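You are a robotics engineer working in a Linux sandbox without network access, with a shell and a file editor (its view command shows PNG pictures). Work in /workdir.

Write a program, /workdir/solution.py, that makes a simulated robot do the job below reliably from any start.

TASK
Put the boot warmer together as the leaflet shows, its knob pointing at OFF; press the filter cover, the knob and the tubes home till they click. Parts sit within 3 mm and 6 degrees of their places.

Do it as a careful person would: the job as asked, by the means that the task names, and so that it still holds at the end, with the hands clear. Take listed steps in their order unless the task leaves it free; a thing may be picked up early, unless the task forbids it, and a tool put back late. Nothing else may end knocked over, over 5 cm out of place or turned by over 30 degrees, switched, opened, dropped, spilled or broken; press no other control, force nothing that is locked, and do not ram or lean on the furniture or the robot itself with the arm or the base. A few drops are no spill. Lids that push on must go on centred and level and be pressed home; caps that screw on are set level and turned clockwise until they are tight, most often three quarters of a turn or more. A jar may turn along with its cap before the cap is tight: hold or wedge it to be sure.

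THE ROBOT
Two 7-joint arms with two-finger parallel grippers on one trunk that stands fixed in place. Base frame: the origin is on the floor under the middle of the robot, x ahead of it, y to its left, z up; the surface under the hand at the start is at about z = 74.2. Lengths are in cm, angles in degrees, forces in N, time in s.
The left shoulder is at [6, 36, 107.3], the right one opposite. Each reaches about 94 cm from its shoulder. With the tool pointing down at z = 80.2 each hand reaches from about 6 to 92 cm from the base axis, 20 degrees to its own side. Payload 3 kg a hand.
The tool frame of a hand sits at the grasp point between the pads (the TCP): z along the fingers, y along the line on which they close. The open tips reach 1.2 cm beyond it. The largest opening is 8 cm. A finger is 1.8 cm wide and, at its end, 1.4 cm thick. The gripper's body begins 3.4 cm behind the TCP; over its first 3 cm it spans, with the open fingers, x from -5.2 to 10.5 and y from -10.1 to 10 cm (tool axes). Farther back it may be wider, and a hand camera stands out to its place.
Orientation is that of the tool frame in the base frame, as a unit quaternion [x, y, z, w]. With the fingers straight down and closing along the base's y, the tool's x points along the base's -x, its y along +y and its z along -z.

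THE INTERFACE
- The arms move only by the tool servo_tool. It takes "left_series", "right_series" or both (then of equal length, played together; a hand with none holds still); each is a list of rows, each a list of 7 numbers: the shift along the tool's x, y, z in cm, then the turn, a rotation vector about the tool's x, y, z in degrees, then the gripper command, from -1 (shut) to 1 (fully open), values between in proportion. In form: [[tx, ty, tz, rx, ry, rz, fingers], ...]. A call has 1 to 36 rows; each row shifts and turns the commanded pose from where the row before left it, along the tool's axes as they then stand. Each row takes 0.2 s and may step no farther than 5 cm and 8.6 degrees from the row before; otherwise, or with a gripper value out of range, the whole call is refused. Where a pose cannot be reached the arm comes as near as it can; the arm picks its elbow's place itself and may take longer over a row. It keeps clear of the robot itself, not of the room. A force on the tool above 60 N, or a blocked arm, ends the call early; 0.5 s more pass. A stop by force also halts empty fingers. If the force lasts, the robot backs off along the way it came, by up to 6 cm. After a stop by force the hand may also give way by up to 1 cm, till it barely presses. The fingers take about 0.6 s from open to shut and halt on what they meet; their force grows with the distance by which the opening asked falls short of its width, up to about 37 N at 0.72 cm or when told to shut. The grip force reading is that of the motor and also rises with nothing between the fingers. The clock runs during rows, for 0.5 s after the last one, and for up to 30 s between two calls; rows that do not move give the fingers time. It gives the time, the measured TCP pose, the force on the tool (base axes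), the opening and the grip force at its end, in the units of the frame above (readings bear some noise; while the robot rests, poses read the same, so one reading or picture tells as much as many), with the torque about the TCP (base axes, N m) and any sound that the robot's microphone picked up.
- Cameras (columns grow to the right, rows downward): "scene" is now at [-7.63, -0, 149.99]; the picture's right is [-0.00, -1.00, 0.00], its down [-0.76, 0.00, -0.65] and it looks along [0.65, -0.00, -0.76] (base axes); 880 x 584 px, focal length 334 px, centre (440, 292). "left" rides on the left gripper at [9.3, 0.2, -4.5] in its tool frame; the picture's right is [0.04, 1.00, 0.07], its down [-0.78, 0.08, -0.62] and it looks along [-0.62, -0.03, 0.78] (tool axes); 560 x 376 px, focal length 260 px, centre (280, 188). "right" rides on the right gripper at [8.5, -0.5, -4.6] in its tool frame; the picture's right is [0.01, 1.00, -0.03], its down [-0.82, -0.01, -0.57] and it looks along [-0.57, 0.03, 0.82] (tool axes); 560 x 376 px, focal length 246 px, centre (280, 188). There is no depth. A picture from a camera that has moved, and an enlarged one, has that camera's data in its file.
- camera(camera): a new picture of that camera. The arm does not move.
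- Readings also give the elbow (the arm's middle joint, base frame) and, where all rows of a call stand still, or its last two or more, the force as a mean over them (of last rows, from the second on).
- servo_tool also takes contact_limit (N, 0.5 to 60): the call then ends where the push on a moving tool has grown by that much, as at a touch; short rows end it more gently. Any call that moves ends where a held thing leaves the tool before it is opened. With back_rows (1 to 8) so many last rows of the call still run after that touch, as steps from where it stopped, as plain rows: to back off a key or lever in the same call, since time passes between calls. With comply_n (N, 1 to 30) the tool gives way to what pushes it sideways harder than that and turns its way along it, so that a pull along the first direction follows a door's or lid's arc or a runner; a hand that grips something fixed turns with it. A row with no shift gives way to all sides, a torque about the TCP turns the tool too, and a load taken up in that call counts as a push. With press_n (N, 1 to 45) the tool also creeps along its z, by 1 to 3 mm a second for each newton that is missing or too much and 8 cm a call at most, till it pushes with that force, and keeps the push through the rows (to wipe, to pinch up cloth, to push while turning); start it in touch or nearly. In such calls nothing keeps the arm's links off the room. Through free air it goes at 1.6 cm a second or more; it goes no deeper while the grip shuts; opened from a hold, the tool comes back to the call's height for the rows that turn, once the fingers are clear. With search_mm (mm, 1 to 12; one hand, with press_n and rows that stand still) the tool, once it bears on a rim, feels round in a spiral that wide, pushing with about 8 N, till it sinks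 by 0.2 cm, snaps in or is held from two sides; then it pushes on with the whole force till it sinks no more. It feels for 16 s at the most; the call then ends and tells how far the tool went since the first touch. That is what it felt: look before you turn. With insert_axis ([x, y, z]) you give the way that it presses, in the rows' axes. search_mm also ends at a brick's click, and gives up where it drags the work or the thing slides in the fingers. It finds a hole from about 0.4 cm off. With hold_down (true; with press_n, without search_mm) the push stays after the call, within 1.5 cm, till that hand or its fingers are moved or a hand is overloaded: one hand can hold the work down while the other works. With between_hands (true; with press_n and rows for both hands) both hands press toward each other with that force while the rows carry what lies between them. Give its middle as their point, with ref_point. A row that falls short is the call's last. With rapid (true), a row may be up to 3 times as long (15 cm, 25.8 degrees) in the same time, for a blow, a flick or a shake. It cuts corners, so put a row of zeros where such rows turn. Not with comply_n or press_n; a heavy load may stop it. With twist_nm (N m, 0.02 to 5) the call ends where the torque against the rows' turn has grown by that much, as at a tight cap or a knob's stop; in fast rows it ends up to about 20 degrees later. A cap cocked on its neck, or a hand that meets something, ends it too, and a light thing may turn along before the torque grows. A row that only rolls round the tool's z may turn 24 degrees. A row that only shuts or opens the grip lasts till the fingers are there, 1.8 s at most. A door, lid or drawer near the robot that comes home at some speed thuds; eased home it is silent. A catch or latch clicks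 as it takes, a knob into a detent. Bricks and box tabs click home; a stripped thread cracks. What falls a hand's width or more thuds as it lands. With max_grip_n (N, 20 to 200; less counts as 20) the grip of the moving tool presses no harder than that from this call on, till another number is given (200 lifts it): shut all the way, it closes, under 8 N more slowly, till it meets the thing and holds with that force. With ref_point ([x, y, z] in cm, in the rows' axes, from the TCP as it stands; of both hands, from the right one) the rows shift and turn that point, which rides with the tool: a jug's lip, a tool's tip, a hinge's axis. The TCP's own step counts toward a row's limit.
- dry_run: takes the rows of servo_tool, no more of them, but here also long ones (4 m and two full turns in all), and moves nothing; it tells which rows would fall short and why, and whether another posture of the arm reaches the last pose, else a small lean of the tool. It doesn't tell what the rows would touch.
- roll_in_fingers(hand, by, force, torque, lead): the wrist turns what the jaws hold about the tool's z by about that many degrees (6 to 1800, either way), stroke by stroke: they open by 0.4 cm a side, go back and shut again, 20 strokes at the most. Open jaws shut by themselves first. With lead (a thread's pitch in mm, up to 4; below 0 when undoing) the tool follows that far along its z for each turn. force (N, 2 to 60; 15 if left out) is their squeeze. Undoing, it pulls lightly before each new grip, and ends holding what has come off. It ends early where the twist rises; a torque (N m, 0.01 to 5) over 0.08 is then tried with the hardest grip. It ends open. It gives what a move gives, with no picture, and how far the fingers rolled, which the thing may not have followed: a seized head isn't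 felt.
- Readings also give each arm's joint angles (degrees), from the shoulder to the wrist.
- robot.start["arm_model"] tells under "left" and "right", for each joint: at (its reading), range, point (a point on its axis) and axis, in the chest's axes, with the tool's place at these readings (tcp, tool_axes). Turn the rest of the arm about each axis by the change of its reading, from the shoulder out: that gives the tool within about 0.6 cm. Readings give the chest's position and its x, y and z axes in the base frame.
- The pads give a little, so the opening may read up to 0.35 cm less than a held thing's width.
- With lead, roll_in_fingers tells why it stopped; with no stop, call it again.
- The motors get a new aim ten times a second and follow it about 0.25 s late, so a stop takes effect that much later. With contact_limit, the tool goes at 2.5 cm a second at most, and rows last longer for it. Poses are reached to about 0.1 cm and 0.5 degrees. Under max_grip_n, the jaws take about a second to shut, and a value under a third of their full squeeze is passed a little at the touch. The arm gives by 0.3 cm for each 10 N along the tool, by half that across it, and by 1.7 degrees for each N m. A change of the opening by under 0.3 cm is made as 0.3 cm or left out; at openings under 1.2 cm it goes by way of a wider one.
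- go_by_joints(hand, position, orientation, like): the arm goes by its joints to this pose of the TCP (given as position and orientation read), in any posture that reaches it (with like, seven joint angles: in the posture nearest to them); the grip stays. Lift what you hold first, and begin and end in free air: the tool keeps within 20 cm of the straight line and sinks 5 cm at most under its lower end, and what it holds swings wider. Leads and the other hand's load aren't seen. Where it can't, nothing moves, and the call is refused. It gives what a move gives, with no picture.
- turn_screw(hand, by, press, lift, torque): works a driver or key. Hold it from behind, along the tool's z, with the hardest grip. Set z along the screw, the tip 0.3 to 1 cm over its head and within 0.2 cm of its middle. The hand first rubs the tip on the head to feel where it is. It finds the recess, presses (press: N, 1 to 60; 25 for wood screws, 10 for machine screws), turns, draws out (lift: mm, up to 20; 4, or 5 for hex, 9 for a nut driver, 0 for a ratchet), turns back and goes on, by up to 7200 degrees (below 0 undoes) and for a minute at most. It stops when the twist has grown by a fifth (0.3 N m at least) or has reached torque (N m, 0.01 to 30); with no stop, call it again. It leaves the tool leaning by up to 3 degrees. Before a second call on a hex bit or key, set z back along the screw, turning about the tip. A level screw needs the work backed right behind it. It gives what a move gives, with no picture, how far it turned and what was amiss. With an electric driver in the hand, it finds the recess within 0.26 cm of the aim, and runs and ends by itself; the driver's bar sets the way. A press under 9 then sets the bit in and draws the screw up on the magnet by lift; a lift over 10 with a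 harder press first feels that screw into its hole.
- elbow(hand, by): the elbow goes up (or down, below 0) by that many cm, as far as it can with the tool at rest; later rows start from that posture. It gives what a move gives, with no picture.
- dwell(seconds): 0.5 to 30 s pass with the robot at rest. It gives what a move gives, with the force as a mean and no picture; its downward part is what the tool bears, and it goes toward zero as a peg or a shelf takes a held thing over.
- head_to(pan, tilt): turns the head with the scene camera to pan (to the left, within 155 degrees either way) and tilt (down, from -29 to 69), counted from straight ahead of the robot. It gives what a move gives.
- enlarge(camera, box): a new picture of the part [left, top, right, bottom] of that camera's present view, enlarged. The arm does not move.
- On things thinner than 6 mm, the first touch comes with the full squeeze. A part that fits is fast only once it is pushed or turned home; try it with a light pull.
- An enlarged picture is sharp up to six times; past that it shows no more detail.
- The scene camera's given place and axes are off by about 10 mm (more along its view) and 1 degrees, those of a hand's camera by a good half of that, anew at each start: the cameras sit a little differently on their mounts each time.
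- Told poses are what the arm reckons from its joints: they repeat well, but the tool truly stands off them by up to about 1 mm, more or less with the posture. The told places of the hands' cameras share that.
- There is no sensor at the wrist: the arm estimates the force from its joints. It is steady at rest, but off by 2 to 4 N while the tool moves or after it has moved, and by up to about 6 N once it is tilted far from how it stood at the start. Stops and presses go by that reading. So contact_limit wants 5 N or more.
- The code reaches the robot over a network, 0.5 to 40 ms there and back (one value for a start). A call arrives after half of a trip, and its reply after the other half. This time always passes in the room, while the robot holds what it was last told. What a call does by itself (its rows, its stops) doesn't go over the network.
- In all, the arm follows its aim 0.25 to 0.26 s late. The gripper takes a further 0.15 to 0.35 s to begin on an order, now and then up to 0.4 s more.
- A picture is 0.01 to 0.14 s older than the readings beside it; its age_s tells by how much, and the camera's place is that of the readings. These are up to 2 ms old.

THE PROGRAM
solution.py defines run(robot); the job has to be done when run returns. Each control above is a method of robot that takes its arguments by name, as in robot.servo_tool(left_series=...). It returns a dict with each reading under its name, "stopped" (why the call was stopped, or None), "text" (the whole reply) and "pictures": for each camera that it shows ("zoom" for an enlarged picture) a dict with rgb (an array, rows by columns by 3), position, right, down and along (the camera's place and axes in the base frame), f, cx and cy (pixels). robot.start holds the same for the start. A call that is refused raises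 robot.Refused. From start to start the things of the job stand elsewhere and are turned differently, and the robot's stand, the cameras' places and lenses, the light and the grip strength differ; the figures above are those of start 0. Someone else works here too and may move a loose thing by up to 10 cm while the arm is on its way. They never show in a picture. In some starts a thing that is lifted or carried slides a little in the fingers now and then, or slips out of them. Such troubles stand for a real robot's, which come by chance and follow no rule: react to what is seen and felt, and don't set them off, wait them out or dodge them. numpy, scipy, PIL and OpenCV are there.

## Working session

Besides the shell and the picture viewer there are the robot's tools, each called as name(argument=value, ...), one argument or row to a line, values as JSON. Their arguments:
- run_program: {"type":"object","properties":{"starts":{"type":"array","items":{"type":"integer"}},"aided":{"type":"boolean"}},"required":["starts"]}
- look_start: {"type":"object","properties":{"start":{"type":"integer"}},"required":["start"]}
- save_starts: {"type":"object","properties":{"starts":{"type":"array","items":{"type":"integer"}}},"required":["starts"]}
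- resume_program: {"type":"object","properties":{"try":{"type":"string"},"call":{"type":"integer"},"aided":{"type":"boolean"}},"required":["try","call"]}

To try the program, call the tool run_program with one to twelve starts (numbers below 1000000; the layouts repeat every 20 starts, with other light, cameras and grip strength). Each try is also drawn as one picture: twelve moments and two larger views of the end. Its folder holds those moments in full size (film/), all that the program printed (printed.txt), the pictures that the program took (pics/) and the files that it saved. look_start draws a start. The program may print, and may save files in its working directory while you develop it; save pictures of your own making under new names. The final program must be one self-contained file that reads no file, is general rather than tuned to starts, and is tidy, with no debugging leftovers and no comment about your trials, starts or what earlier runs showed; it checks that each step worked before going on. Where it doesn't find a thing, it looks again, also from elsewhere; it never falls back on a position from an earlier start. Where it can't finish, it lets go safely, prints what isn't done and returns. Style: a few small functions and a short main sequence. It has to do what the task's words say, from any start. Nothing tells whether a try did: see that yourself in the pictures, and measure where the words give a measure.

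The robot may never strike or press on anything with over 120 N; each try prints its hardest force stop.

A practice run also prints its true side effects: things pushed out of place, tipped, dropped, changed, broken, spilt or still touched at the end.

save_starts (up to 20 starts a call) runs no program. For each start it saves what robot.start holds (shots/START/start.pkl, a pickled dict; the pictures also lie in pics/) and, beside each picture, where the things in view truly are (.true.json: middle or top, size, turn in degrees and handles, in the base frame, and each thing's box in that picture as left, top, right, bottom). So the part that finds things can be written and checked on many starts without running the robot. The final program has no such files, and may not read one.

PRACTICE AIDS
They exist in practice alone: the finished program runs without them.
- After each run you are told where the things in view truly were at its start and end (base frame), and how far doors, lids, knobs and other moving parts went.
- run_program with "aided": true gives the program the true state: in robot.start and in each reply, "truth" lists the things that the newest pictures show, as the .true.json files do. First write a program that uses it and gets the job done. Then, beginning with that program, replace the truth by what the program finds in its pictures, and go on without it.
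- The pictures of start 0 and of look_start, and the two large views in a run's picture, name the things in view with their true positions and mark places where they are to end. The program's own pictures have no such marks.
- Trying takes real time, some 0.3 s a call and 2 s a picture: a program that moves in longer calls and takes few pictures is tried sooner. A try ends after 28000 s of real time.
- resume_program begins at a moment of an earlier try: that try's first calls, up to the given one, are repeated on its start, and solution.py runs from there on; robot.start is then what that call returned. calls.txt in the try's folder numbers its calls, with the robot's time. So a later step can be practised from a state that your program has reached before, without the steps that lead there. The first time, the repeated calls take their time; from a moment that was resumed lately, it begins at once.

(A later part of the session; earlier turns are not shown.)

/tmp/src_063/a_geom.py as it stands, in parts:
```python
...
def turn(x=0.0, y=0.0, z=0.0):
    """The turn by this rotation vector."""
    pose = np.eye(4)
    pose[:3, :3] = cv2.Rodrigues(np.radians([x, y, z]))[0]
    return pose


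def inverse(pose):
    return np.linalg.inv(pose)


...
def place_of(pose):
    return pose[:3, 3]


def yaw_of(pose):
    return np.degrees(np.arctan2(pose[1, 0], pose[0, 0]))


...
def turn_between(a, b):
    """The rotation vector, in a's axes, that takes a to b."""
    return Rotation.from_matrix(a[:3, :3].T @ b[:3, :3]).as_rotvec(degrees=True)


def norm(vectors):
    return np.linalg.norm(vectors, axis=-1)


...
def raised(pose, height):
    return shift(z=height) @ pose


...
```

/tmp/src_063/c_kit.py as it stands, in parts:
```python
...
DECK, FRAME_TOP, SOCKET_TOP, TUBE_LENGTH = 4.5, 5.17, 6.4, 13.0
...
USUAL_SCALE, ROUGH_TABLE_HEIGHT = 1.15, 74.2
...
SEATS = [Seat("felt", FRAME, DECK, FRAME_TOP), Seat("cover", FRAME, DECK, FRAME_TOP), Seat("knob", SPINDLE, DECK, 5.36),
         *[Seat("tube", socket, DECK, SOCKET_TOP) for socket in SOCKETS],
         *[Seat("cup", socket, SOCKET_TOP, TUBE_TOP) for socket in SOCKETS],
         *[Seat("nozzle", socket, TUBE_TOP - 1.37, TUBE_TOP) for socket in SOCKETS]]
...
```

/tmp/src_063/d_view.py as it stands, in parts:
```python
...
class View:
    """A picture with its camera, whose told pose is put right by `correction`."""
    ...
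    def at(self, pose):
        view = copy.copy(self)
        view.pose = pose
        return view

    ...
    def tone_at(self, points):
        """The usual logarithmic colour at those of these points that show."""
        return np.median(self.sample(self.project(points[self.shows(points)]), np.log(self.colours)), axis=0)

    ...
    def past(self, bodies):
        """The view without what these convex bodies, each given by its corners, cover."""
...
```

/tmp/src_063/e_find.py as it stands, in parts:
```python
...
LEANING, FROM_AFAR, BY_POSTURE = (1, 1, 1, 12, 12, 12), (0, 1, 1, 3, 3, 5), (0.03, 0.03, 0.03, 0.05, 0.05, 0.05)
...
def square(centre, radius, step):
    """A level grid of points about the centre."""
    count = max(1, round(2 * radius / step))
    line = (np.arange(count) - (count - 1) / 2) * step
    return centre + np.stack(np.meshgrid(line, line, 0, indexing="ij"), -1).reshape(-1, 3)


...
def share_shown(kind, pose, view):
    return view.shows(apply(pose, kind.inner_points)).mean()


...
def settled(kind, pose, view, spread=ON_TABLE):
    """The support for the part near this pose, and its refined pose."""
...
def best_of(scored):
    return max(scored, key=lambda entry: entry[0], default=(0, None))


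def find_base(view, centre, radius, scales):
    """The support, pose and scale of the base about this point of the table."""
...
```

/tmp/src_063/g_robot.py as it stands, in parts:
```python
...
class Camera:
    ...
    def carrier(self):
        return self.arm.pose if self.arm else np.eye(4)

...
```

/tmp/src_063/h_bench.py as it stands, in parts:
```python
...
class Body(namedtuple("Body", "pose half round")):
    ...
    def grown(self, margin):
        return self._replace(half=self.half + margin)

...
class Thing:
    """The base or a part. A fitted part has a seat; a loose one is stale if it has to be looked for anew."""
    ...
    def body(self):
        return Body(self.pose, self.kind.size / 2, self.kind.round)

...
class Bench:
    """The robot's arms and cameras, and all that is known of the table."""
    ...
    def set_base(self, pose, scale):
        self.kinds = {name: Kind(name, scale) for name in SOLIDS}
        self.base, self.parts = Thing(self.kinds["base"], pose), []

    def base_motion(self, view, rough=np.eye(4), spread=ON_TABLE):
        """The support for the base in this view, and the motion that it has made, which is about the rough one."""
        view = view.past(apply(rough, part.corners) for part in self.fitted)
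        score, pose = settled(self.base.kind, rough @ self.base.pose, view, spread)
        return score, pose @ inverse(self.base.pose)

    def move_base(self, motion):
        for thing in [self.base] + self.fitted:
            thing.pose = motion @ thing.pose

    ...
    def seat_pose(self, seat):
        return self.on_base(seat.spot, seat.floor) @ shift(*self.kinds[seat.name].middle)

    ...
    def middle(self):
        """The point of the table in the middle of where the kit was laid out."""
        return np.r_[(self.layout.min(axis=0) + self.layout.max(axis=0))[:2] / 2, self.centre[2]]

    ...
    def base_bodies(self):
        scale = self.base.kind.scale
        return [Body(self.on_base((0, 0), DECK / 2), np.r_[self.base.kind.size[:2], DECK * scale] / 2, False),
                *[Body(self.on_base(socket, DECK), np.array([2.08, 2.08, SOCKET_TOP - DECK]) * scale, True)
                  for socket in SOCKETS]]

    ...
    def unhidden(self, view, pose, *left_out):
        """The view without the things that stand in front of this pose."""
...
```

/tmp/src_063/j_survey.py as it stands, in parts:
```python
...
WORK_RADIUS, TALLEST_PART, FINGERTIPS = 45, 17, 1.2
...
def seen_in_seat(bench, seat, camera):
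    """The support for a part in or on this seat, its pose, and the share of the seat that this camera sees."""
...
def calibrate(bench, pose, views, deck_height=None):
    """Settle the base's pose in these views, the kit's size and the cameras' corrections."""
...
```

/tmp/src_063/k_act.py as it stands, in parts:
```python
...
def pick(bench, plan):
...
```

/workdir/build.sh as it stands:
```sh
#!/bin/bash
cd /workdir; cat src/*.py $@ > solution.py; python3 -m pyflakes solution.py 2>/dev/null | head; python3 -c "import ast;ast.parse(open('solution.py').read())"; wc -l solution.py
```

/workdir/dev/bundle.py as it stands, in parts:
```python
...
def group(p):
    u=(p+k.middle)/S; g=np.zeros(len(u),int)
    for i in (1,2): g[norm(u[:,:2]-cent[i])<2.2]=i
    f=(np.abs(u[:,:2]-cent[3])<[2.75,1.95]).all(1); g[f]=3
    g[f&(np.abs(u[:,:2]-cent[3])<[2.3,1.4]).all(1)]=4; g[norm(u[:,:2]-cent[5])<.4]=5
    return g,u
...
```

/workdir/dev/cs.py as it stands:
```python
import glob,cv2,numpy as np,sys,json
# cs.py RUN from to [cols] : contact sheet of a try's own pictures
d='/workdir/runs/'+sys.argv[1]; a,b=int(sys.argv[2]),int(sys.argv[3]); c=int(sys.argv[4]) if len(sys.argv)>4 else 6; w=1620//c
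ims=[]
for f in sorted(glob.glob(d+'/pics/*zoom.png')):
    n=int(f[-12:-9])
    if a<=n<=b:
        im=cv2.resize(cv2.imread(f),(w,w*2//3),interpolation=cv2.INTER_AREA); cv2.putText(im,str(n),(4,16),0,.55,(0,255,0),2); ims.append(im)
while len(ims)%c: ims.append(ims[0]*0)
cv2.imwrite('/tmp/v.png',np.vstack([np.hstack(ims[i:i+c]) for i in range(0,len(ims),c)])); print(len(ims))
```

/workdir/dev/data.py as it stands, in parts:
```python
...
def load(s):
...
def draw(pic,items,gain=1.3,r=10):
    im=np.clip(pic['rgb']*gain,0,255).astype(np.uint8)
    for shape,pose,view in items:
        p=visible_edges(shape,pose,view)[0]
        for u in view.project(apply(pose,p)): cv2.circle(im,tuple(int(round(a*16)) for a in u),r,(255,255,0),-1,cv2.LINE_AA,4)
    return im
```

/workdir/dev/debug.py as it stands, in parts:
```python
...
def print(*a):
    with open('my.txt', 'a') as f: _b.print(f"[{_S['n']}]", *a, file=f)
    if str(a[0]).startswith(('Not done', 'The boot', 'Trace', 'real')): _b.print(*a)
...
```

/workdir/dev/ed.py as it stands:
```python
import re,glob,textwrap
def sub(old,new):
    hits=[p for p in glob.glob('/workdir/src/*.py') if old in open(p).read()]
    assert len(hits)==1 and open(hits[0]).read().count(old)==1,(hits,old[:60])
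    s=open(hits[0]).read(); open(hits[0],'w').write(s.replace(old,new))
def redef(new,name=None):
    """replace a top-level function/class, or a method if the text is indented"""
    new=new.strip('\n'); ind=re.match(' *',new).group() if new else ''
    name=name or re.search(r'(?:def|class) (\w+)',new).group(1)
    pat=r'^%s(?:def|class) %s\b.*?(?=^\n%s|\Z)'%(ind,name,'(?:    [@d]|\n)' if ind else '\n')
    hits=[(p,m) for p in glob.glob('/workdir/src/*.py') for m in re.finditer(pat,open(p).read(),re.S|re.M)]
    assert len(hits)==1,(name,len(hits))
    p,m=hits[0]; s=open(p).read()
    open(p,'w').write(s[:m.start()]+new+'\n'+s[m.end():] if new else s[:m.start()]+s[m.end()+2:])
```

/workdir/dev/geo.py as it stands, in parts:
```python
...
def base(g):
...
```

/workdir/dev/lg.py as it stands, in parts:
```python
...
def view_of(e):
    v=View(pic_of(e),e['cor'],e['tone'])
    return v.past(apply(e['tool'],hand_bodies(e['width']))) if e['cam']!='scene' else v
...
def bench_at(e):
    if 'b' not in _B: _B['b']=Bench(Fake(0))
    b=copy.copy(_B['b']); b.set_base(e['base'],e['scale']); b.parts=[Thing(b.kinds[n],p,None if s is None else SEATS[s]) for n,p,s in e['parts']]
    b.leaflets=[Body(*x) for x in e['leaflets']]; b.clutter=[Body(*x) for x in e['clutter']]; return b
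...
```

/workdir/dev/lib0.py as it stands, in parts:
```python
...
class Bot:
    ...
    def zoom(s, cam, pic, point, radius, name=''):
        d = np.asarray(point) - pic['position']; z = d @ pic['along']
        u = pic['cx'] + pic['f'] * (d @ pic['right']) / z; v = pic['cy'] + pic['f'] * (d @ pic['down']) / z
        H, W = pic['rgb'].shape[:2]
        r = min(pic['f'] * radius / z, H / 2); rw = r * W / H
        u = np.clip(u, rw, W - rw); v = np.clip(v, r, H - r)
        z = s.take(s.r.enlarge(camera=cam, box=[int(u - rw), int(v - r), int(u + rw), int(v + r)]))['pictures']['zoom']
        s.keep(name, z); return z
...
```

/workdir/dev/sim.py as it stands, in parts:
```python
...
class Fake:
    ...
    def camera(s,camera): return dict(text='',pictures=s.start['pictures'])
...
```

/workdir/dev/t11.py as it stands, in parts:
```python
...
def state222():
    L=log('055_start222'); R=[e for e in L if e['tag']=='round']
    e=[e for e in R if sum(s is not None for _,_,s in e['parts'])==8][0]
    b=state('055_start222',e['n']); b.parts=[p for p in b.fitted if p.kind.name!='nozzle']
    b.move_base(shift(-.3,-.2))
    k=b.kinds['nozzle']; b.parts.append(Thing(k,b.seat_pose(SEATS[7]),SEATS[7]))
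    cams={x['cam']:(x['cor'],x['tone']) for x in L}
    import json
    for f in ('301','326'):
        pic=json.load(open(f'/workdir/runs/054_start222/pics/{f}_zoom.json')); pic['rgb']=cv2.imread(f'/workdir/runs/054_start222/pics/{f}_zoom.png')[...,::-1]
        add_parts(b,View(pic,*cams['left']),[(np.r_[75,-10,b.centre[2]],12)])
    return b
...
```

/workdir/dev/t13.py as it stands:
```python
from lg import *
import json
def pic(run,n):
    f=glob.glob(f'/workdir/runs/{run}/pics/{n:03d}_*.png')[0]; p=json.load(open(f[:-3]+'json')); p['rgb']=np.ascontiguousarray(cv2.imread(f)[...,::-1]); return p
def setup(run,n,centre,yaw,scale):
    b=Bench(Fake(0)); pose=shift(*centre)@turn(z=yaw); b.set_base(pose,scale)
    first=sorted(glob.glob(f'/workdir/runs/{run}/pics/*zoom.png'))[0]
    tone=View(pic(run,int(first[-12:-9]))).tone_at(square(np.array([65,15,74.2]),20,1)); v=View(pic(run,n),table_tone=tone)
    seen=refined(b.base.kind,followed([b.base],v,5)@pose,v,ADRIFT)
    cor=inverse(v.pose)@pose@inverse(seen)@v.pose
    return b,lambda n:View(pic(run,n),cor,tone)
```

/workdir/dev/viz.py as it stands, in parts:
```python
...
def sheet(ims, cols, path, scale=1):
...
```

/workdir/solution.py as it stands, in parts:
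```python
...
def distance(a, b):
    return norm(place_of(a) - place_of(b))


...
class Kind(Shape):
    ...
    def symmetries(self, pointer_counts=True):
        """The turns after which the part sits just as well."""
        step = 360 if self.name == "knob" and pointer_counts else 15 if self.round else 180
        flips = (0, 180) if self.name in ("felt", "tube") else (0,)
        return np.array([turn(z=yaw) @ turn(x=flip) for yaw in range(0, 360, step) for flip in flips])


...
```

View /tmp/v.png

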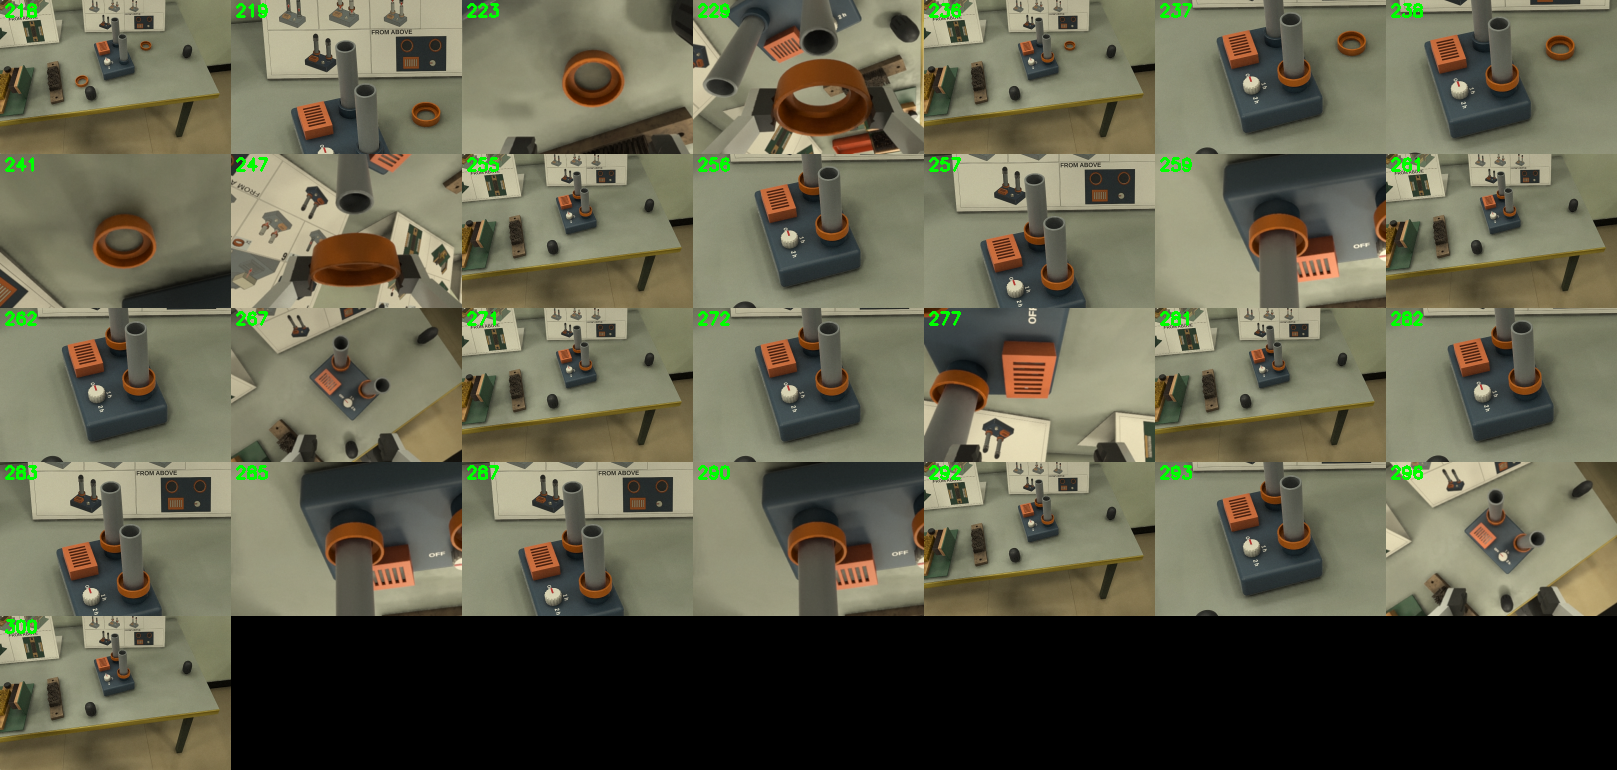

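```bash
cd /workdir/dev; cat t14.py; cat ../src/d_view.py
```

```text
# recalibrate from a run's own pictures
from t13 import *
import re,time
runs=sorted(os.path.basename(d) for p in ('058_*','055_*','053_start20*','048_start189','048_start166','053_start191','053_start192') for d in glob.glob('/workdir/runs/'+p))[int(sys.argv[1])::2]
for run in runs:
    d='/workdir/runs/'+run; L=log(run); R=[e for e in L if e['tag']=='round']; tones={x['cam']:x['tone'] for x in L}
    cal=[l for l in open(d+'/my.txt') if 'calibrate' in l]; n0=int(cal[0][1:3]); h=cal[1].split()[2]; h=None if h=='None' else float(h)
    cams=[l.split()[-1] for l in open(d+'/mycalls.txt') if 'enlarge' in l and int(re.match(r'\[(\d+)',l).group(1))<=n0]
    ns=[int(f[-12:-9]) for f in sorted(glob.glob(d+'/pics/*zoom.png'))]
    V=[(c,View(pic(run,n),table_tone=tones.get(c,View(pic(run,n)).tone_at(square(place_of(R[0]['base']),22,1))))) for c,n in zip(cams,ns)]
    t=time.process_time(); b=bench_at(R[0]); s,pose,scale=find_base(V[0][1],np.array([60,0,74.2]),WORK_RADIUS,USUAL_SCALE*np.array([.93,1,1.07])); b.set_base(pose,scale)
    calibrate(b,pose,V[1:]); z0=b.centre[2]; calibrate(b,b.base.pose,V[1:],h); t=time.process_time()-t
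    T=[x for x in R[0]['truth'] if x['name']=='boot warmer base'][0]; sc=[]
    err=place_of(b.base.pose)-T['centre']; ds=b.base.kind.scale-sum(T['size'][:2])/32
    for e in (R[0],R[-1]):
        c=bench_at(e); c.set_base(e['base'],b.base.kind.scale); c.parts=[Thing(c.kinds[n],p,SEATS[k]) for n,p,k in e['parts'] if k is not None]
        v=View(pic_of(e),b.scene.correction,e['tone']); x,m=c.base_motion(v); T2=[x for x in e['truth'] if x['name']=='boot warmer base'][0]
        sc.append(f"{x:.2f}/{norm((place_of(m@c.base.pose)-T2['centre'])[:2]):.2f}")
    print(run[-3:],f'find {s:.2f}',err,f"ds {ds:.3f} yaw {wrap(yaw_of(b.base.pose)-T['yaw']):.1f} z0 {z0-T['foot_top_z'][0]:.2f}",*sc,f'{t:.0f}s',flush=True)
# ---------------------------------------------------------------- pictures

def told_pose(picture):
    pose = shift(*picture["position"])
    pose[:3, :3] = Rotation.from_matrix(np.c_[picture["right"], picture["down"], picture["along"]]).as_matrix()
    return pose


def blurred(layer, width):
    return cv2.GaussianBlur(layer, (0, 0), width)


def edge_energy(tones):
    """Per pixel: the squared gradient as a vector of doubled angle, and its length."""
    dx, dy = (cv2.Sobel(tones, -1, *order, scale=1 / 8) for order in ((1, 0), (0, 1)))
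    return np.dstack([(dx * dx - dy * dy).sum(axis=2), (2 * dx * dy).sum(axis=2), (dx * dx + dy * dy).sum(axis=2)])


def crisp_edges(rgb):
    """The layer of edge normals as doubled angles: of length 1 on a sharp edge, 0 on soft shadows and plain faces."""
    fine, coarse = (edge_energy(blurred(np.log(rgb + np.float32(40)), width)) for width in (1, 3))
    excess = np.maximum(np.sqrt(fine[..., 2:]) - np.sqrt(coarse[..., 2:]), 0) ** 2
    return unit(fine[..., :2]) * excess / (excess + 0.015 ** 2)


def doubled(normals):
    x, y = normals[..., 0], normals[..., 1]
    return np.stack([x * x - y * y, 2 * x * y], -1)


class View:
    """A picture with its camera, whose told pose is put right by `correction`."""

    def __init__(self, picture, correction=np.eye(4), table_tone=0):
        self.pose = told_pose(picture) @ correction
        self.focal = picture["f"]
        self.centre = np.array([picture["cx"], picture["cy"]]) - 0.5
        self.size = np.array(picture["rgb"].shape[1::-1])
        self.colours = blurred(picture["rgb"].astype(np.float32), 0.9) + 15
        self.tones = np.log(self.colours) - np.float32(table_tone)
        self.lightness, self.warmth = self.tones.mean(axis=2), self.tones[..., 0] - self.tones[..., 2]
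        self.crisp = crisp_edges(picture["rgb"])
        self.open = np.pad(np.ones(self.size[::-1] - 6, np.float32), 3)

    def at(self, pose):
        view = copy.copy(self)
        view.pose = pose
        return view

    def vivid(self):
        """The view with its hues much stronger: a grey tube differs from the table in little else."""
        view = copy.copy(self)
        boost = blurred(self.warmth, 0.7).clip(-0.4, 0.4)[..., None] * np.float32([4, 0, -4])
        view.tones, view.colours = self.tones + boost, self.colours * np.exp(boost)
        view.crisp = crisp_edges(view.colours)
        return view

    def depth(self, points):
        return np.maximum((points - place_of(self.pose)) @ self.pose[:3, 2], 0.1)

    def project(self, points):
        across = (points - place_of(self.pose)) @ self.pose[:3, :2]
        return self.centre + self.focal * across / self.depth(points)[..., None]

    def shows(self, points):
        return self.sample(self.project(points), self.open) > 0.5

    def sample(self, pixels, layer):
        if not pixels.size:
            return np.zeros(pixels.shape[:-1] + layer.shape[2:])
        grid = pixels.reshape(len(pixels), -1, 2).astype(np.float32)
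        values = cv2.remap(layer, grid, None, cv2.INTER_LINEAR, borderMode=cv2.BORDER_REPLICATE)
        return values.reshape(pixels.shape[:-1] + layer.shape[2:])

    def tone_at(self, points):
        """The usual logarithmic colour at those of these points that show."""
        return np.median(self.sample(self.project(points[self.shows(points)]), np.log(self.colours)), axis=0)

    def ahead(self, corners):
        """The corners of as much of a convex body as lies in front of the camera."""
        marked = np.c_[corners, (corners - place_of(self.pose)) @ self.pose[:3, 2] - 1]
        front, back = marked[marked[:, 3] > 0][:, None], marked[marked[:, 3] <= 0]
        spans = back[::len(back) // 8 + 1] - front
        return np.hstack([front, front - spans * front[..., 3:] / spans[..., 3:]]).reshape(-1, 4)[:, :3]

    def past(self, bodies):
        """The view without what these convex bodies, each given by its corners, cover."""
        view = copy.copy(self)
        view.open = self.open.copy()
        for corners in filter(len, map(self.ahead, bodies)):
            hull = cv2.convexHull(np.clip(self.project(corners), -3e4, 3e4).astype(np.int32))
            cv2.polylines(cv2.fillConvexPoly(view.open, hull, 0), [hull], True, 0, 5)
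        return view

    def coloured(self, lightness, warmth):
        """The layer that is 1 where lightness and warmth lie in these ranges."""
        return (cv2.inRange(self.lightness, *lightness) & cv2.inRange(self.warmth, *warmth) > 0).astype(np.float32)

    def grain(self, blur):
        """A layer like that of the crisp edges, but smeared out by so many pixels."""
        energy = blurred(edge_energy(blurred(self.tones, blur / 2)), blur) * blur ** 2
        return energy[..., :2] * self.open[..., None] / (energy[..., 2:] + 0.05 ** 2)


def sized(pose, scale):
    return pose @ np.diag([scale, scale, scale, 1.0])


def visible_edges(shape, pose, view):
    """The shape's edge points that the view shows, with their normals and lengths in the picture."""
    points, runs = shape.outline(apply(inverse(pose), place_of(view.pose)))
    along = view.project(apply(pose, points + runs / 2)) - view.project(apply(pose, points - runs / 2))
    keep = view.shows(apply(pose, points))
    return points[keep], unit(along[keep, ::-1] * [1, -1]), norm(along[keep])


def match_edges(shape, pose, view, reach):
    """Pair the shape's edge points with the picture's edges within `reach` cm of them."""
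    points, normals, lengths = visible_edges(shape, pose, view)
    if not len(points):
        return points, normals, normals, lengths
    pixels = view.project(apply(pose, points))
    per_cm = view.focal / view.depth(apply(pose, points))
    steps = np.linspace(-1, 1, 25)
    spans = np.maximum(reach * per_cm, 2.5)[:, None] * normals
    sideways = normals[:, ::-1] * [1, -1] * np.clip(lengths / 3, 1, 3)[:, None]
    grid = (pixels[:, None, None] + steps[:, None, None] * spans[:, None, None]
            + np.array([[-1], [0], [1]]) * sideways[:, None, None])
    gap = (normals * np.maximum(norm(spans) / 12, 1)[:, None])[:, None, None]
    outer, inner = (view.sample(grid + way, view.colours).mean(axis=2) for way in (gap, -gap))
    rise, contrast = norm(outer - inner), norm(np.log(outer / inner))[:, 1:-1]
    before, middle, after = rise[:, :-2], rise[:, 1:-1], rise[:, 2:]
    merit = ((middle >= before) & (middle > after)) * contrast / (contrast + 0.15) * np.exp(-1.5 * steps[1:-1] ** 2)
    best = np.arange(len(points)), merit.argmax(axis=1)
    vertex = (before - after)[best] / np.minimum(2 * (before + after - 2 * middle)[best], -1e-6)
    found = pixels + (steps[1:-1][best[1]] + np.clip(vertex, -1, 1) / 12)[:, None] * spans
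    trust = (merit[best] > 0) * np.clip((contrast[best] - 0.02) / 0.1, 0, 1) * lengths / per_cm
    return points, found, normals / per_cm[:, None], trust


def improved(x, model, matches, spread, tolerance):
    """The model's parameters after one robust step toward these matches."""
    def misses(x):
        return np.concatenate([np.sum((view.project(apply(pose, points)) - found) * normals, axis=1)
                               for (_, pose, view), (points, found, normals, _) in zip(model(x), matches)])

    free = np.flatnonzero(spread)
    changes, trust, miss = np.diag(spread)[free], np.concatenate([match[3] for match in matches]), misses(x)
    slopes = np.stack([(misses(x + 1e-3 * change) - miss) / 1e-3 for change in changes], 1)
    step = np.zeros(len(free))
    for _ in range(5):
        weights = trust / (tolerance ** 2 + (miss + slopes @ step) ** 2)
        step = -np.linalg.solve(slopes.T * weights @ slopes + np.eye(len(free)),
                                slopes.T @ (weights * miss) + x[free] / np.take(spread, free))
    return x + step @ changes


def fit_edges(model, spread, reaches):
    """The parameters, expected within `spread` of zero, for which the (shape, pose, view) triples
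    that model(parameters) lists lie best on the pictures' edges."""
    x = np.zeros(len(spread))
    for reach in reaches:
        x = improved(x, model, [match_edges(*triple, reach) for triple in model(x)], spread, 0.3 * reach)
    return x
```

```bash
cd /workdir/dev; cat > t18.py <<'EOF'
# rebuild the calibration of a plain (unlogged) try from its pictures
from t13 import *
def recal(run,mid_z):
    f=f'/workdir/dev/cache/recal_{run}.pkl'; b=Bench(Fake(0))
    if not os.path.exists(f):
        ns=[int(x[-12:-9]) for x in sorted(glob.glob(f'/workdir/runs/{run}/pics/*zoom.png'))][:12]; P=[pic(run,n) for n in ns]
        c=np.array([60,0,74.2]); tones={'scene':View(P[0]).tone_at(square(c+[5,15,0],20,1))}
        s,pose,scale=find_base(View(P[0],table_tone=tones['scene']),c,WORK_RADIUS,USUAL_SCALE*np.array([.93,1,1.07])); b.set_base(pose,scale)
        out=b.base.body.grown([3,3,0]).corners
        for h,ps in (('left',P[1:6]),('right',P[6:11])): tones[h]=np.median([View(p).past([out]).tone_at(square(b.centre,20,1)) for p in ps],axis=0)
        V=[(c,View(p,table_tone=tones[c])) for c,p in zip(['left']*5+['right']*5+['scene'],P[1:])]
        calibrate(b,pose,V); k=b.base.kind; calibrate(b,b.base.pose,V,mid_z+0.07-k.middle[2]+DECK*k.scale)
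        pickle.dump((b.base.pose,b.base.kind.scale,{c.name:(c.correction,tones[c.name]) for c in [b.scene]+[a.camera for a in b.arms]}),open(f,'wb'))
    pose,scale,cams=pickle.load(open(f,'rb')); b.set_base(pose,scale); return b,cams
class Cam:
    def __init__(s,v): s.v=v
    def look(s,*a): return s.v
if __name__=='__main__':
    run='063_start251'; b,cams=recal(run,77.9); print(place_of(b.base.pose),yaw_of(b.base.pose),b.base.kind.scale)
    seat=[s for s in SEATS if s.name=='cup' and b.seat_pose(s)[0,3]>70][0]
    b.parts=[Thing(b.kinds[s.name],b.seat_pose(s),s) for s in SEATS[:7]]
    b.move_base(b.base_motion(View(pic(run,256),*cams['scene']))[1]); print(place_of(b.base.pose)); ims=[]
    for n,c in ((257,'scene'),(259,'left'),(259,'right'),(285,'left'),(285,'right')):
        v=View(pic(run,n),*cams[c]); s,p,sh=seen_in_seat(b,seat,Cam(v)); print(n,c,round(s,2),sh,place_of(p)-place_of(b.seat_pose(seat)),turn_between(b.seat_pose(seat),p))
        ims.append(cv2.resize(draw(pic(run,n),[(b.kinds['cup'],p,v)],r=7),(560,376)))
    sheet(ims,3,'/tmp/v.png')
EOF
python3 t18.py
```

```text
[66.83  4.96 77.97] -165.39925471717063 1.085162400210814
[66.91  4.92 77.97]
257 scene 0.0 0.125 [ 0.   -0.05 -0.13] [ 0.1   0.27 -0.19]
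259 left 0.89 0.45 [ 0.    1.76 -0.1 ] [-0.51 -0.14  0.06]
259 right 0.69 0.45 [ 0.   -1.43  1.12] [2.4  0.55 0.54]
285 left 0.89 0.475 [ 0.    1.78 -0.11] [-0.41 -0.16  0.07]
285 right 0.68 0.45 [ 0.   -1.05  0.9 ] [1.9  0.2  0.15]
```

View /tmp/v.png

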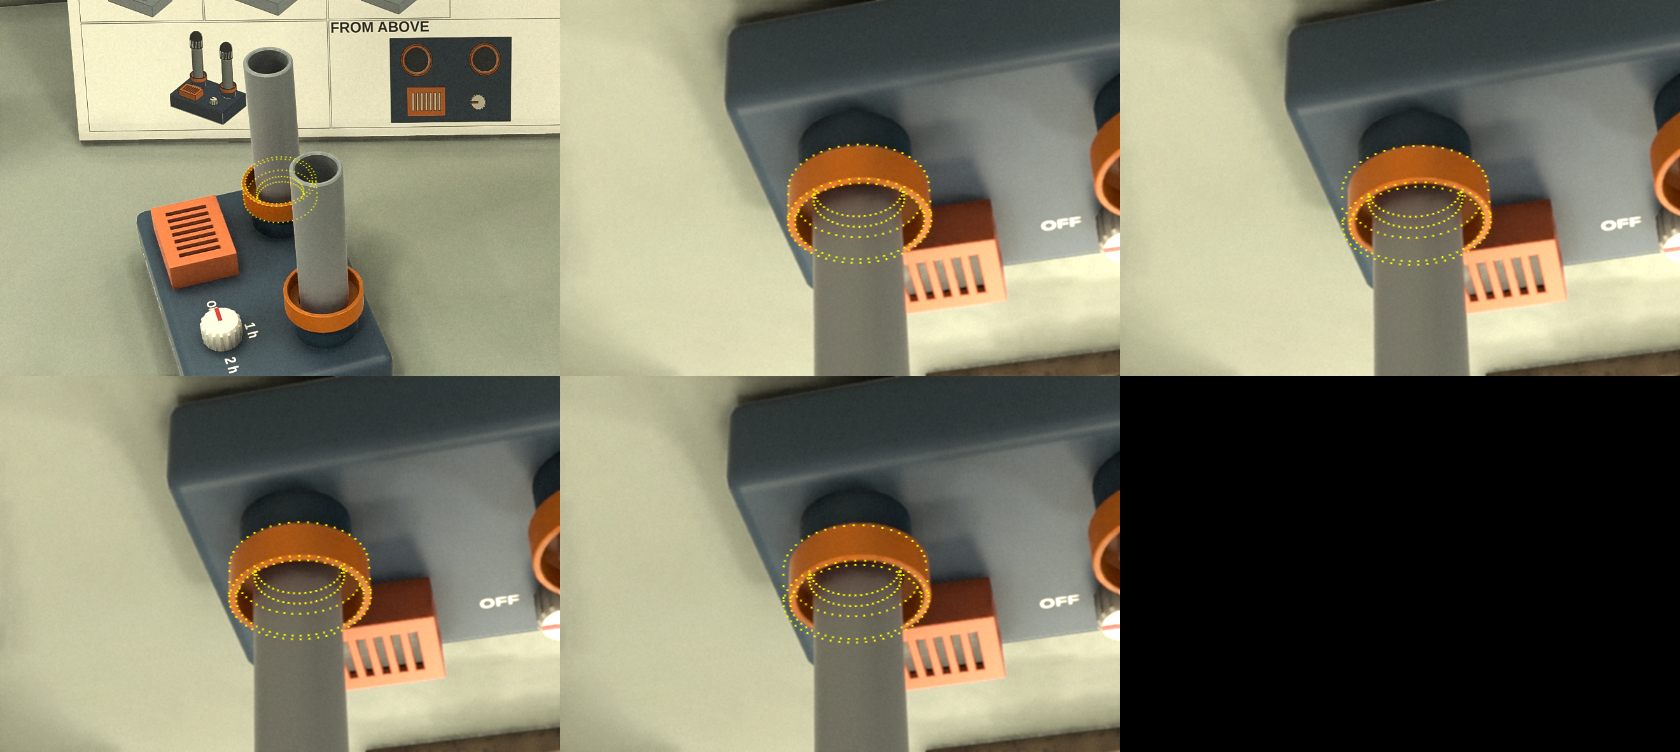

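```bash
cd /workdir/dev; grep -n "FROM_AFAR" ../src/*.py; python3 - <<'EOF'
from ed import *
redef('''
def seen_in_seat(bench, seat, camera):
    """The support for a part in or on this seat, its pose, and the share of the seat that this camera sees.
    One picture hardly tells how far off the part is, so on the level that is taken to be the same as for the seat."""
    kind, goal = bench.kinds[seat.name], bench.seat_pose(seat)
    hiding = {"tube": bench.base_bodies()[1:], "cup": [bench.carrier(seat)]}.get(seat.name, [])
    view = camera.look(Thing(kind, goal).body.grown(3).corners)
    view = bench.unhidden(view, goal).past(thing.corners for thing in hiding)
    x, y, _ = place_of(goal) - place_of(view.pose)
    facing = turn(z=-np.degrees(np.arctan2(y, x)))
    score, pose = best_of(settled(kind, facing @ raised(goal, height), view.at(facing @ view.pose), FROM_AFAR)
                          for height in (0, 0.7, 1.5, 2.3))
    return score, inverse(facing) @ pose, share_shown(kind, goal, view)
''')
EOF
cd ..; ./build.sh; cd dev; python3 t18.py; ls ../runs/063_start246/pics | grep png | sed 's/_zoom.png//' | tr '\n' ' ' | cut -c1-500; python3 cs.py 063_start246 255 300 5
```

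```text
../src/e_find.py:5:LEANING, FROM_AFAR, BY_POSTURE = (1, 1, 1, 12, 12, 12), (0, 1, 1, 3, 3, 5), (0.03, 0.03, 0.03, 0.05, 0.05, 0.05)
../src/j_survey.py:101:    score, pose = best_of(settled(kind, raised(goal, height), view, FROM_AFAR) for height in (0, 0.7, 1.5, 2.3))
2119 solution.py
[66.83  4.96 77.97] -165.39925471717063 1.085162400210814
[66.91  4.92 77.97]
257 scene 0.0 0.125 [ 0.   -0.05 -0.13] [ 0.12  0.29 -0.18]
259 left 0.59 0.45 [0.01 0.   1.09] [ 0.5  0.9 -0. ]
259 right 0.86 0.45 [-0.22 -0.01 -0.02] [-0.73  0.17  0.34]
285 left 0.61 0.475 [0.08 0.01 1.42] [-0.28 -0.49  0.04]
285 right 0.86 0.45 [-0.23 -0.01 -0.02] [-0.55  0.13  0.27]
000_left.png 000_right.png 000_scene.png 001_left.png 002_right.png 003_scene.png 007 011 014 016 019 022 030 033 036 039 041 046 047 049 057 058 059 061 062 067 074 077 084 085 087 094 105 106 109 116 125 126 137 138 142 154 159 165 166 167 179 180 181 189 190 194 201 211 212 213 223 224 226 233 239 240 244 250 258 259 260 263 269 276 277 279 287 288 291 294 296 298 300 303 306 307 309 312 314 316 319 322 324 325 328 330 333 335 337 342 345 346 348 351 353 355 357 361 363 364 366 369 371 373 37
15
```

View /tmp/v.png

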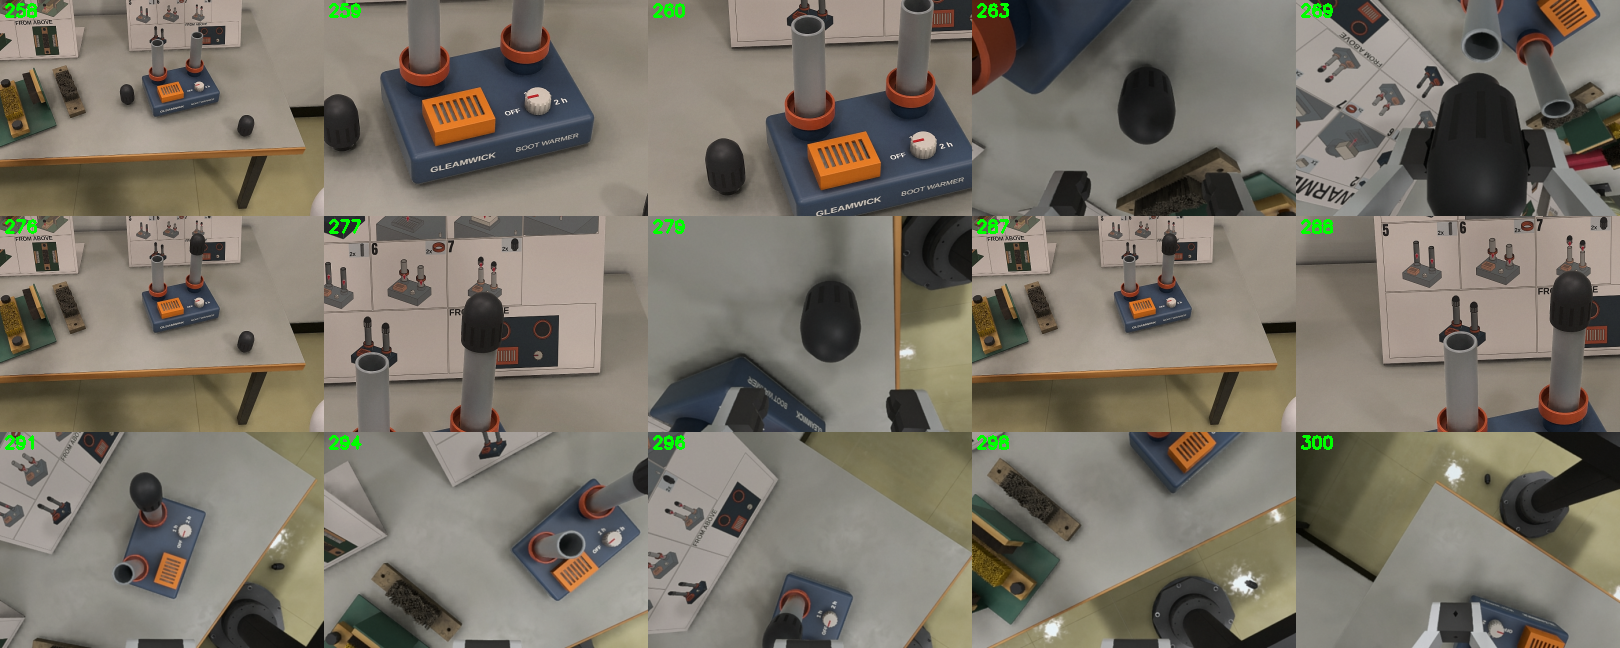

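```bash
cd /workdir; python3 - <<'EOF'
import glob,re,numpy as np
rows=[]
for f in sorted(glob.glob('runs/0[2-6]*/my.txt')):
    L=open(f).read().split('\n'); pick=None
    for i,l in enumerate(L):
        if ' PICK ' in l:
            m=re.search(r'PICK (\w+) .*?\[([^\]]*)\]',l[l.index('PICK'):]); pick=m and (m.group(1),np.array(m.group(2).split(),float))
        if 'left the tool' in l and pick:
            p=np.array(eval(re.search(r'pos (\[.*?\])',l).group(1)))
            nxt=[re.search(r'PICK (\w+) .*?\[([^\]]*)\]',x[x.index('PICK'):]) for x in L[i:] if ' PICK '+pick[0] in x]
            land=np.array(nxt[0].group(2).split(),float) if nxt else None
            done='put together' in '\n'.join(L)
            print(f[5:-7],pick[0],pick[1].round(),'up',(p-pick[1])[2].round(),'far',np.linalg.norm((p-pick[1])[:2]).round(),'next pick',None if land is None else np.linalg.norm((land-p)[:2]).round(),done)
EOF
grep -n "" runs/063_start246/calls.txt | sed -n 232,246p
```

```text
024_start7 cover [66. 29. 75.] up 11.0 far 9.0 next pick 3.0 False
025_start44 cover [56.  1. 75.] up 7.0 far 0.0 next pick 1.0 False
025_start50 cup [ 38. -23.  76.] up 14.0 far 10.0 next pick 2.0 True
027_start44 tube [62. 22. 76.] up 30.0 far 23.0 next pick 12.0 True
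027_start44 cup [50. 15. 75.] up 7.0 far 0.0 next pick 0.0 True
027_start53 cup [45. 15. 75.] up 23.0 far 10.0 next pick 33.0 True
031_start63 cup [ 81. -25.  74.] up 13.0 far 33.0 next pick 46.0 True
031_start72 nozzle [49.  3. 77.] up 16.0 far 4.0 next pick 12.0 False
032_start81 felt [ 48. -26.  75.] up 2.0 far 0.0 next pick 0.0 False
032_start81 felt [ 48. -26.  75.] up 2.0 far 1.0 next pick 1.0 False
032_start81 felt [ 48. -26.  75.] up 2.0 far 0.0 next pick 0.0 False
032_start81 felt [ 48. -26.  75.] up 2.0 far 0.0 next pick 0.0 False
032_start81 felt [ 48. -26.  75.] up 2.0 far 1.0 next pick 1.0 False
032_start81 felt [ 48. -26.  75.] up 2.0 far 0.0 next pick 0.0 False
032_start81 felt [ 48. -26.  75.] up 2.0 far 1.0 next pick 1.0 False
032_start81 felt [ 48. -26.  75.] up 2.0 far 0.0 next pick None False
032_start90 felt [42.  9. 76.] up 2.0 far 0.0 next pick 0.0 False
032_start90 felt [42.  9. 76.] up 2.0 far 0.0 next pick 0.0 False
032_start90 felt [42.  9. 76.] up 1.0 far 0.0 next pick 0.0 False
032_start90 felt [42.  9. 76.] up 2.0 far 0.0 next pick 0.0 False
032_start90 felt [42.  9. 76.] up 2.0 far 0.0 next pick 0.0 False
032_start90 felt [42.  9. 76.] up 2.0 far 0.0 next pick None False
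032_start96 tube [ 65. -40.  75.] up 7.0 far 5.0 next pick 22.0 False
041_start80 cover [57. -5. 75.] up 7.0 far 0.0 next pick 1.0 False
041_start81 felt [ 49. -24.  75.] up 1.0 far 0.0 next pick 0.0 False
041_start85 tube [ 73. -12.  76.] up 7.0 far 5.0 next pick 13.0 False
042_start102 cup [54.  3. 75.] up 7.0 far 0.0 next pick 0.0 True
042_start102 cup [54.  3. 75.] up 16.0 far 0.0 next pick 2.0 True
042_start102 cup [52.  3. 75.] up 5.0 far 0.0 next pick 1.0 True
042_start103 cup [ 81. -25.  74.] up 7.0 far 35.0 next pick 0.0 True
042_start103 nozzle [57. 17. 77.] up 26.0 far 24.0 next pick 6.0 True
042_start108 tube [56. 31. 75.] up 37.0 far 20.0 next pick 14.0 True
042_start117 tube [52. 27. 75.] up 28.0 far 2.0 next pick 13.0 True
042_start117 nozzle [39. 25. 77.] up 17.0 far 9.0 next pick 3.0 True
043_start144 tube [70. 10. 81.] up 18.0 far 1.0 next pick 14.0 True
043_start144 cup [51. 15. 75.] up 7.0 far 1.0 next pick 2.0 True
043_start146 tube [ 66. -31.  75.] up 7.0 far 5.0 next pick 5.0 True
043_start146 nozzle [ 48. -31.  77.] up 6.0 far 0.0 next pick 0.0 True
043_start147 nozzle [ 60. -23.  78.] up 16.0 far 1.0 next pick 0.0 True
044_start161 tube [ 40. -38.  75.] up 5.0 far 5.0 next pick 5.0 True
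044_start161 tube [47.  6. 75.] up 11.0 far 4.0 next pick 4.0 True
044_start161 cup [51. 18. 74.] up 11.0 far 6.0 next pick 5.0 True
044_start166 knob [ 83. -26.  74.] up 11.0 far 6.0 next pick 4.0 False
044_start166 tube [ 69. -12.  82.] up 6.0 far 4.0 next pick 4.0 False
044_start166 tube [66. -6. 88.] up 3.0 far 17.0 next pick 52.0 False
044_start169 knob [ 51. -35.  75.] up 10.0 far 15.0 next pick 5.0 True
044_start169 tube [49. 23. 76.] up 9.0 far 5.0 next pick 8.0 True
044_start169 cup [60.  6. 75.] up 20.0 far 0.0 next pick 2.0 True
044_start172 nozzle [56. 35. 77.] up 9.0 far 8.0 next pick 30.0 True
044_start172 tube [83.  5. 76.] up 11.0 far 4.0 next pick 38.0 True
047_start172 cup [ 63. -13.  75.] up 7.0 far 0.0 next pick 0.0 True
048_start166 tube [ 67. -31.  75.] up 9.0 far 5.0 next pick 5.0 False
048_start166 tube [77. -7. 75.] up 7.0 far 5.0 next pick 22.0 False
048_start183 tube [77. 11. 75.] up 7.0 far 0.0 next pick 0.0 True
048_start183 tube [77. 11. 75.] up 21.0 far 10.0 next pick 6.0 True
048_start186 nozzle [ 48. -30.  77.] up 8.0 far 0.0 next pick 0.0 True
053_start196 nozzle [ 45. -13.  77.] up 16.0 far 5.0 next pick 3.0 True
053_start197 cup [ 55. -11.  74.] up 7.0 far 0.0 next pick 1.0 True
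053_start199 cup [ 74. -17.  76.] up 8.0 far 35.0 next pick 45.0 True
053_start206 tube [82. -9. 75.] up 7.0 far 5.0 next pick 19.0 True
055_start225 tube [ 57. -28.  76.] up 10.0 far 9.0 next pick 7.0 True
055_start225 cup [ 72. -29.  76.] up 18.0 far 18.0 next pick 9.0 True
058_start235 cup [48. 13. 75.] up 6.0 far 0.0 next pick 0.0 True
060_start225 cup [ 72. -29.  76.] up 16.0 far 15.0 next pick 6.0 True
062_start225 tube [59. 11. 82.] up 7.0 far 3.0 next pick 5.0 True
232:232 651.9 s enlarge
233:233 653.3 s servo_tool
234:234 656.2 s servo_tool
235:235 657.5 s servo_tool
236:236 659.0 s servo_tool
237:237 665.5 s servo_tool
238:238 665.6 s enlarge
239:239 665.9 s enlarge
240:240 672.3 s servo_tool
241:241 672.3 s enlarge
242:242 673.9 s servo_tool
243:243 676.8 s servo_tool
244:244 679.4 s servo_tool
245:245 680.9 s servo_tool
246:246 682.7 s servo_tool
```

```bash
cd /workdir; python3 - <<'EOF'
import glob
for run,p in (('063_start246',279),):
    ns=[int(x[-12:-9]) for x in sorted(glob.glob(f'runs/{run}/pics/*zoom.png'))]
    L=open(f'runs/{run}/calls.txt').read().split('\n'); en=[i for i,l in enumerate(L) if 'enlarge' in l]
    i=en[ns.index(p)]; print('\n'.join(L[i:i+10]))
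EOF
ls runs/063_start246/film; grep -l "floor" runs/*/*.txt 2>/dev/null | head
```

```text
241 672.3 s enlarge
242 673.9 s servo_tool
243 676.8 s servo_tool
244 679.4 s servo_tool
245 680.9 s servo_tool
246 682.7 s servo_tool
247 684.9 s servo_tool
248 690.0 s servo_tool
249 690.0 s enlarge
250 690.2 s enlarge
00_0s.png
01_71s.png
02_161s.png
03_269s.png
04_453s.png
05_705s.png
06_975s.png
07_1299s.png
08_1609s.png
09_2025s.png
10_2525s.png
11_2965s.png
```

```bash
cd /workdir/dev; grep -n "sighted'" debug.py | cut -c150-500; cat > t19.py <<'EOF'
from t18 import *
import solution as S
def old(bench, seat, camera):
    kind, goal = bench.kinds[seat.name], bench.seat_pose(seat)
    hiding = {"tube": bench.base_bodies()[1:], "cup": [bench.carrier(seat)]}.get(seat.name, [])
    view = bench.unhidden(camera.look(0), goal).past(thing.corners for thing in hiding)
    score, pose = best_of(settled(kind, raised(goal, height), view, FROM_AFAR) for height in (0, 0.7, 1.5, 2.3))
    return score, pose, share_shown(kind, goal, view)
N={'felt':'felt filter','cover':'filter cover','knob':'timer knob','tube':'air tube','cup':'drip cup','nozzle':'nozzle'}
runs=sorted(os.path.basename(os.path.dirname(d)) for p in ('048','05[0-8]') for d in glob.glob(f'/workdir/runs/{p}_*/log.pkl'))[int(sys.argv[1])::2]
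out=[]
for run in runs:
    for e in log(run):
        if e['tag'] not in('sighted','sight','seen'): continue
        b=bench_at(e); seat=SEATS[e['seat']] if 'seat' in e else min((s for s in SEATS if s.name==e['things'][0][0]),key=lambda s:distance(b.seat_pose(s),e['things'][0][1])); g=b.seat_pose(seat)
        T=[norm(np.array(t['centre'])-place_of(g)) for t in e['truth'] if t['name']==N[seat.name]]; v=Cam(view_of(e)); r=[]
        for f in (old,seen_in_seat):
            s,p,sh=f(b,seat,v); r+=[s,distance(p,g),norm(turn_between(g,p)[:3 if len(b.kinds[seat.name].symmetries())<5 else 2])]
        out.append((run,e['n'],e['cam'],seat.name,min(T,default=99),sh,*r))
pickle.dump(out,open(f'/tmp/t19_{sys.argv[1]}.pkl','wb')); print(len(out))
EOF
cat par.sh; time ./par.sh t19.py
```

```text
pose(seat), r[1]).round(1), _err(seat.name, r[1])); _snap('inspect', cam, [(seat.name, r[1])], seat=SEATS.index(seat))
#!/bin/bash
export OMP_NUM_THREADS=1 OPENBLAS_NUM_THREADS=1; (timeout 280 python3 $1 0 > /tmp/a0 2>&1 &  timeout 280 python3 $1 1 > /tmp/a1 2>&1; wait); sort /tmp/a0 /tmp/a1
0
0
real	0m2.479s
user	0m0.974s
sys	0m0.847s
```

```bash
cd /workdir/dev; sed -i "s/('sighted','sight','seen')/('inspect',)/" t19.py; sed -i 's/timeout 280/timeout 560/g' par.sh; time ./par.sh t19.py; python3 - <<'EOF'
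import pickle,numpy as np
R=pickle.load(open('/tmp/t19_0.pkl','rb'))+pickle.load(open('/tmp/t19_1.pkl','rb'))
for name in ('felt','cover','knob','tube','cup','nozzle'):
    for cam in (True,False):
        r=np.array([x[5:] for x in R if x[3]==name and (x[2]=='scene')==cam and x[4]<0.3 and x[5]>=0.2])
        if len(r): print(name,'scene' if cam else 'hand',len(r),'old min s %.2f max d %.2f skew %.1f'%(r[:,1].min(),r[:,2].max(),r[:,3].max()),'| new %.2f %.2f %.1f'%(r[:,4].min(),r[:,5].max(),r[:,6].max()))
for x in R:
    if x[4]>=0.3 and x[9]>0.3: print(x[:4],np.round(x[4:],2))
EOF
```

```text
264
287
felt scene 33 old min s 0.68 max d 0.16 skew 2.8 | new 0.68 0.18 2.8
cover scene 44 old min s 0.93 max d 0.35 skew 1.2 | new 0.93 0.34 1.2
knob scene 60 old min s 0.82 max d 0.37 skew 3.2 | new 0.82 0.37 3.2
tube scene 104 old min s 0.78 max d 0.44 skew 1.6 | new 0.79 0.44 1.5
cup scene 60 old min s 0.88 max d 0.31 skew 2.2 | new 0.87 0.28 2.3
cup hand 6 old min s 0.78 max d 0.81 skew 3.8 | new 0.86 0.22 1.9
nozzle scene 68 old min s 0.69 max d 0.50 skew 4.9 | new 0.69 0.50 4.9
('053_start192', 249, 'scene', 'cup') [0.31 0.38 0.93 0.17 0.59 0.93 0.17 0.59]
('053_start198', 263, 'scene', 'nozzle') [0.38 1.   0.74 0.14 1.69 0.74 0.15 1.78]
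('055_start225', 213, 'scene', 'tube') [0.95 0.57 0.89 1.06 4.16 0.89 1.02 4.22]
('058_start227', 232, 'scene', 'nozzle') [0.66 1.   0.76 0.47 3.63 0.76 0.47 3.67]
('048_start186', 236, 'scene', 'cup') [0.32 0.45 0.94 0.31 0.63 0.94 0.32 0.63]
('048_start186', 279, 'scene', 'nozzle') [0.32 1.   0.71 0.24 1.62 0.71 0.24 1.65]
('048_start188', 133, 'scene', 'tube') [13.8   0.7   0.38  2.84  2.76  0.38  2.87  2.7 ]
('048_start188', 142, 'scene', 'tube') [13.8   0.7   0.38  2.84  2.73  0.38  2.87  2.69]
('048_start188', 155, 'scene', 'tube') [13.68  0.7   0.38  2.86  2.56  0.38  2.89  2.52]
('053_start193', 205, 'scene', 'cup') [0.32 0.55 0.92 0.19 0.37 0.92 0.19 0.42]
('053_start197', 212, 'scene', 'cup') [0.31 0.42 0.91 0.3  0.78 0.91 0.3  0.78]
real	1m8.639s
user	2m4.316s
sys	0m4.381s
```

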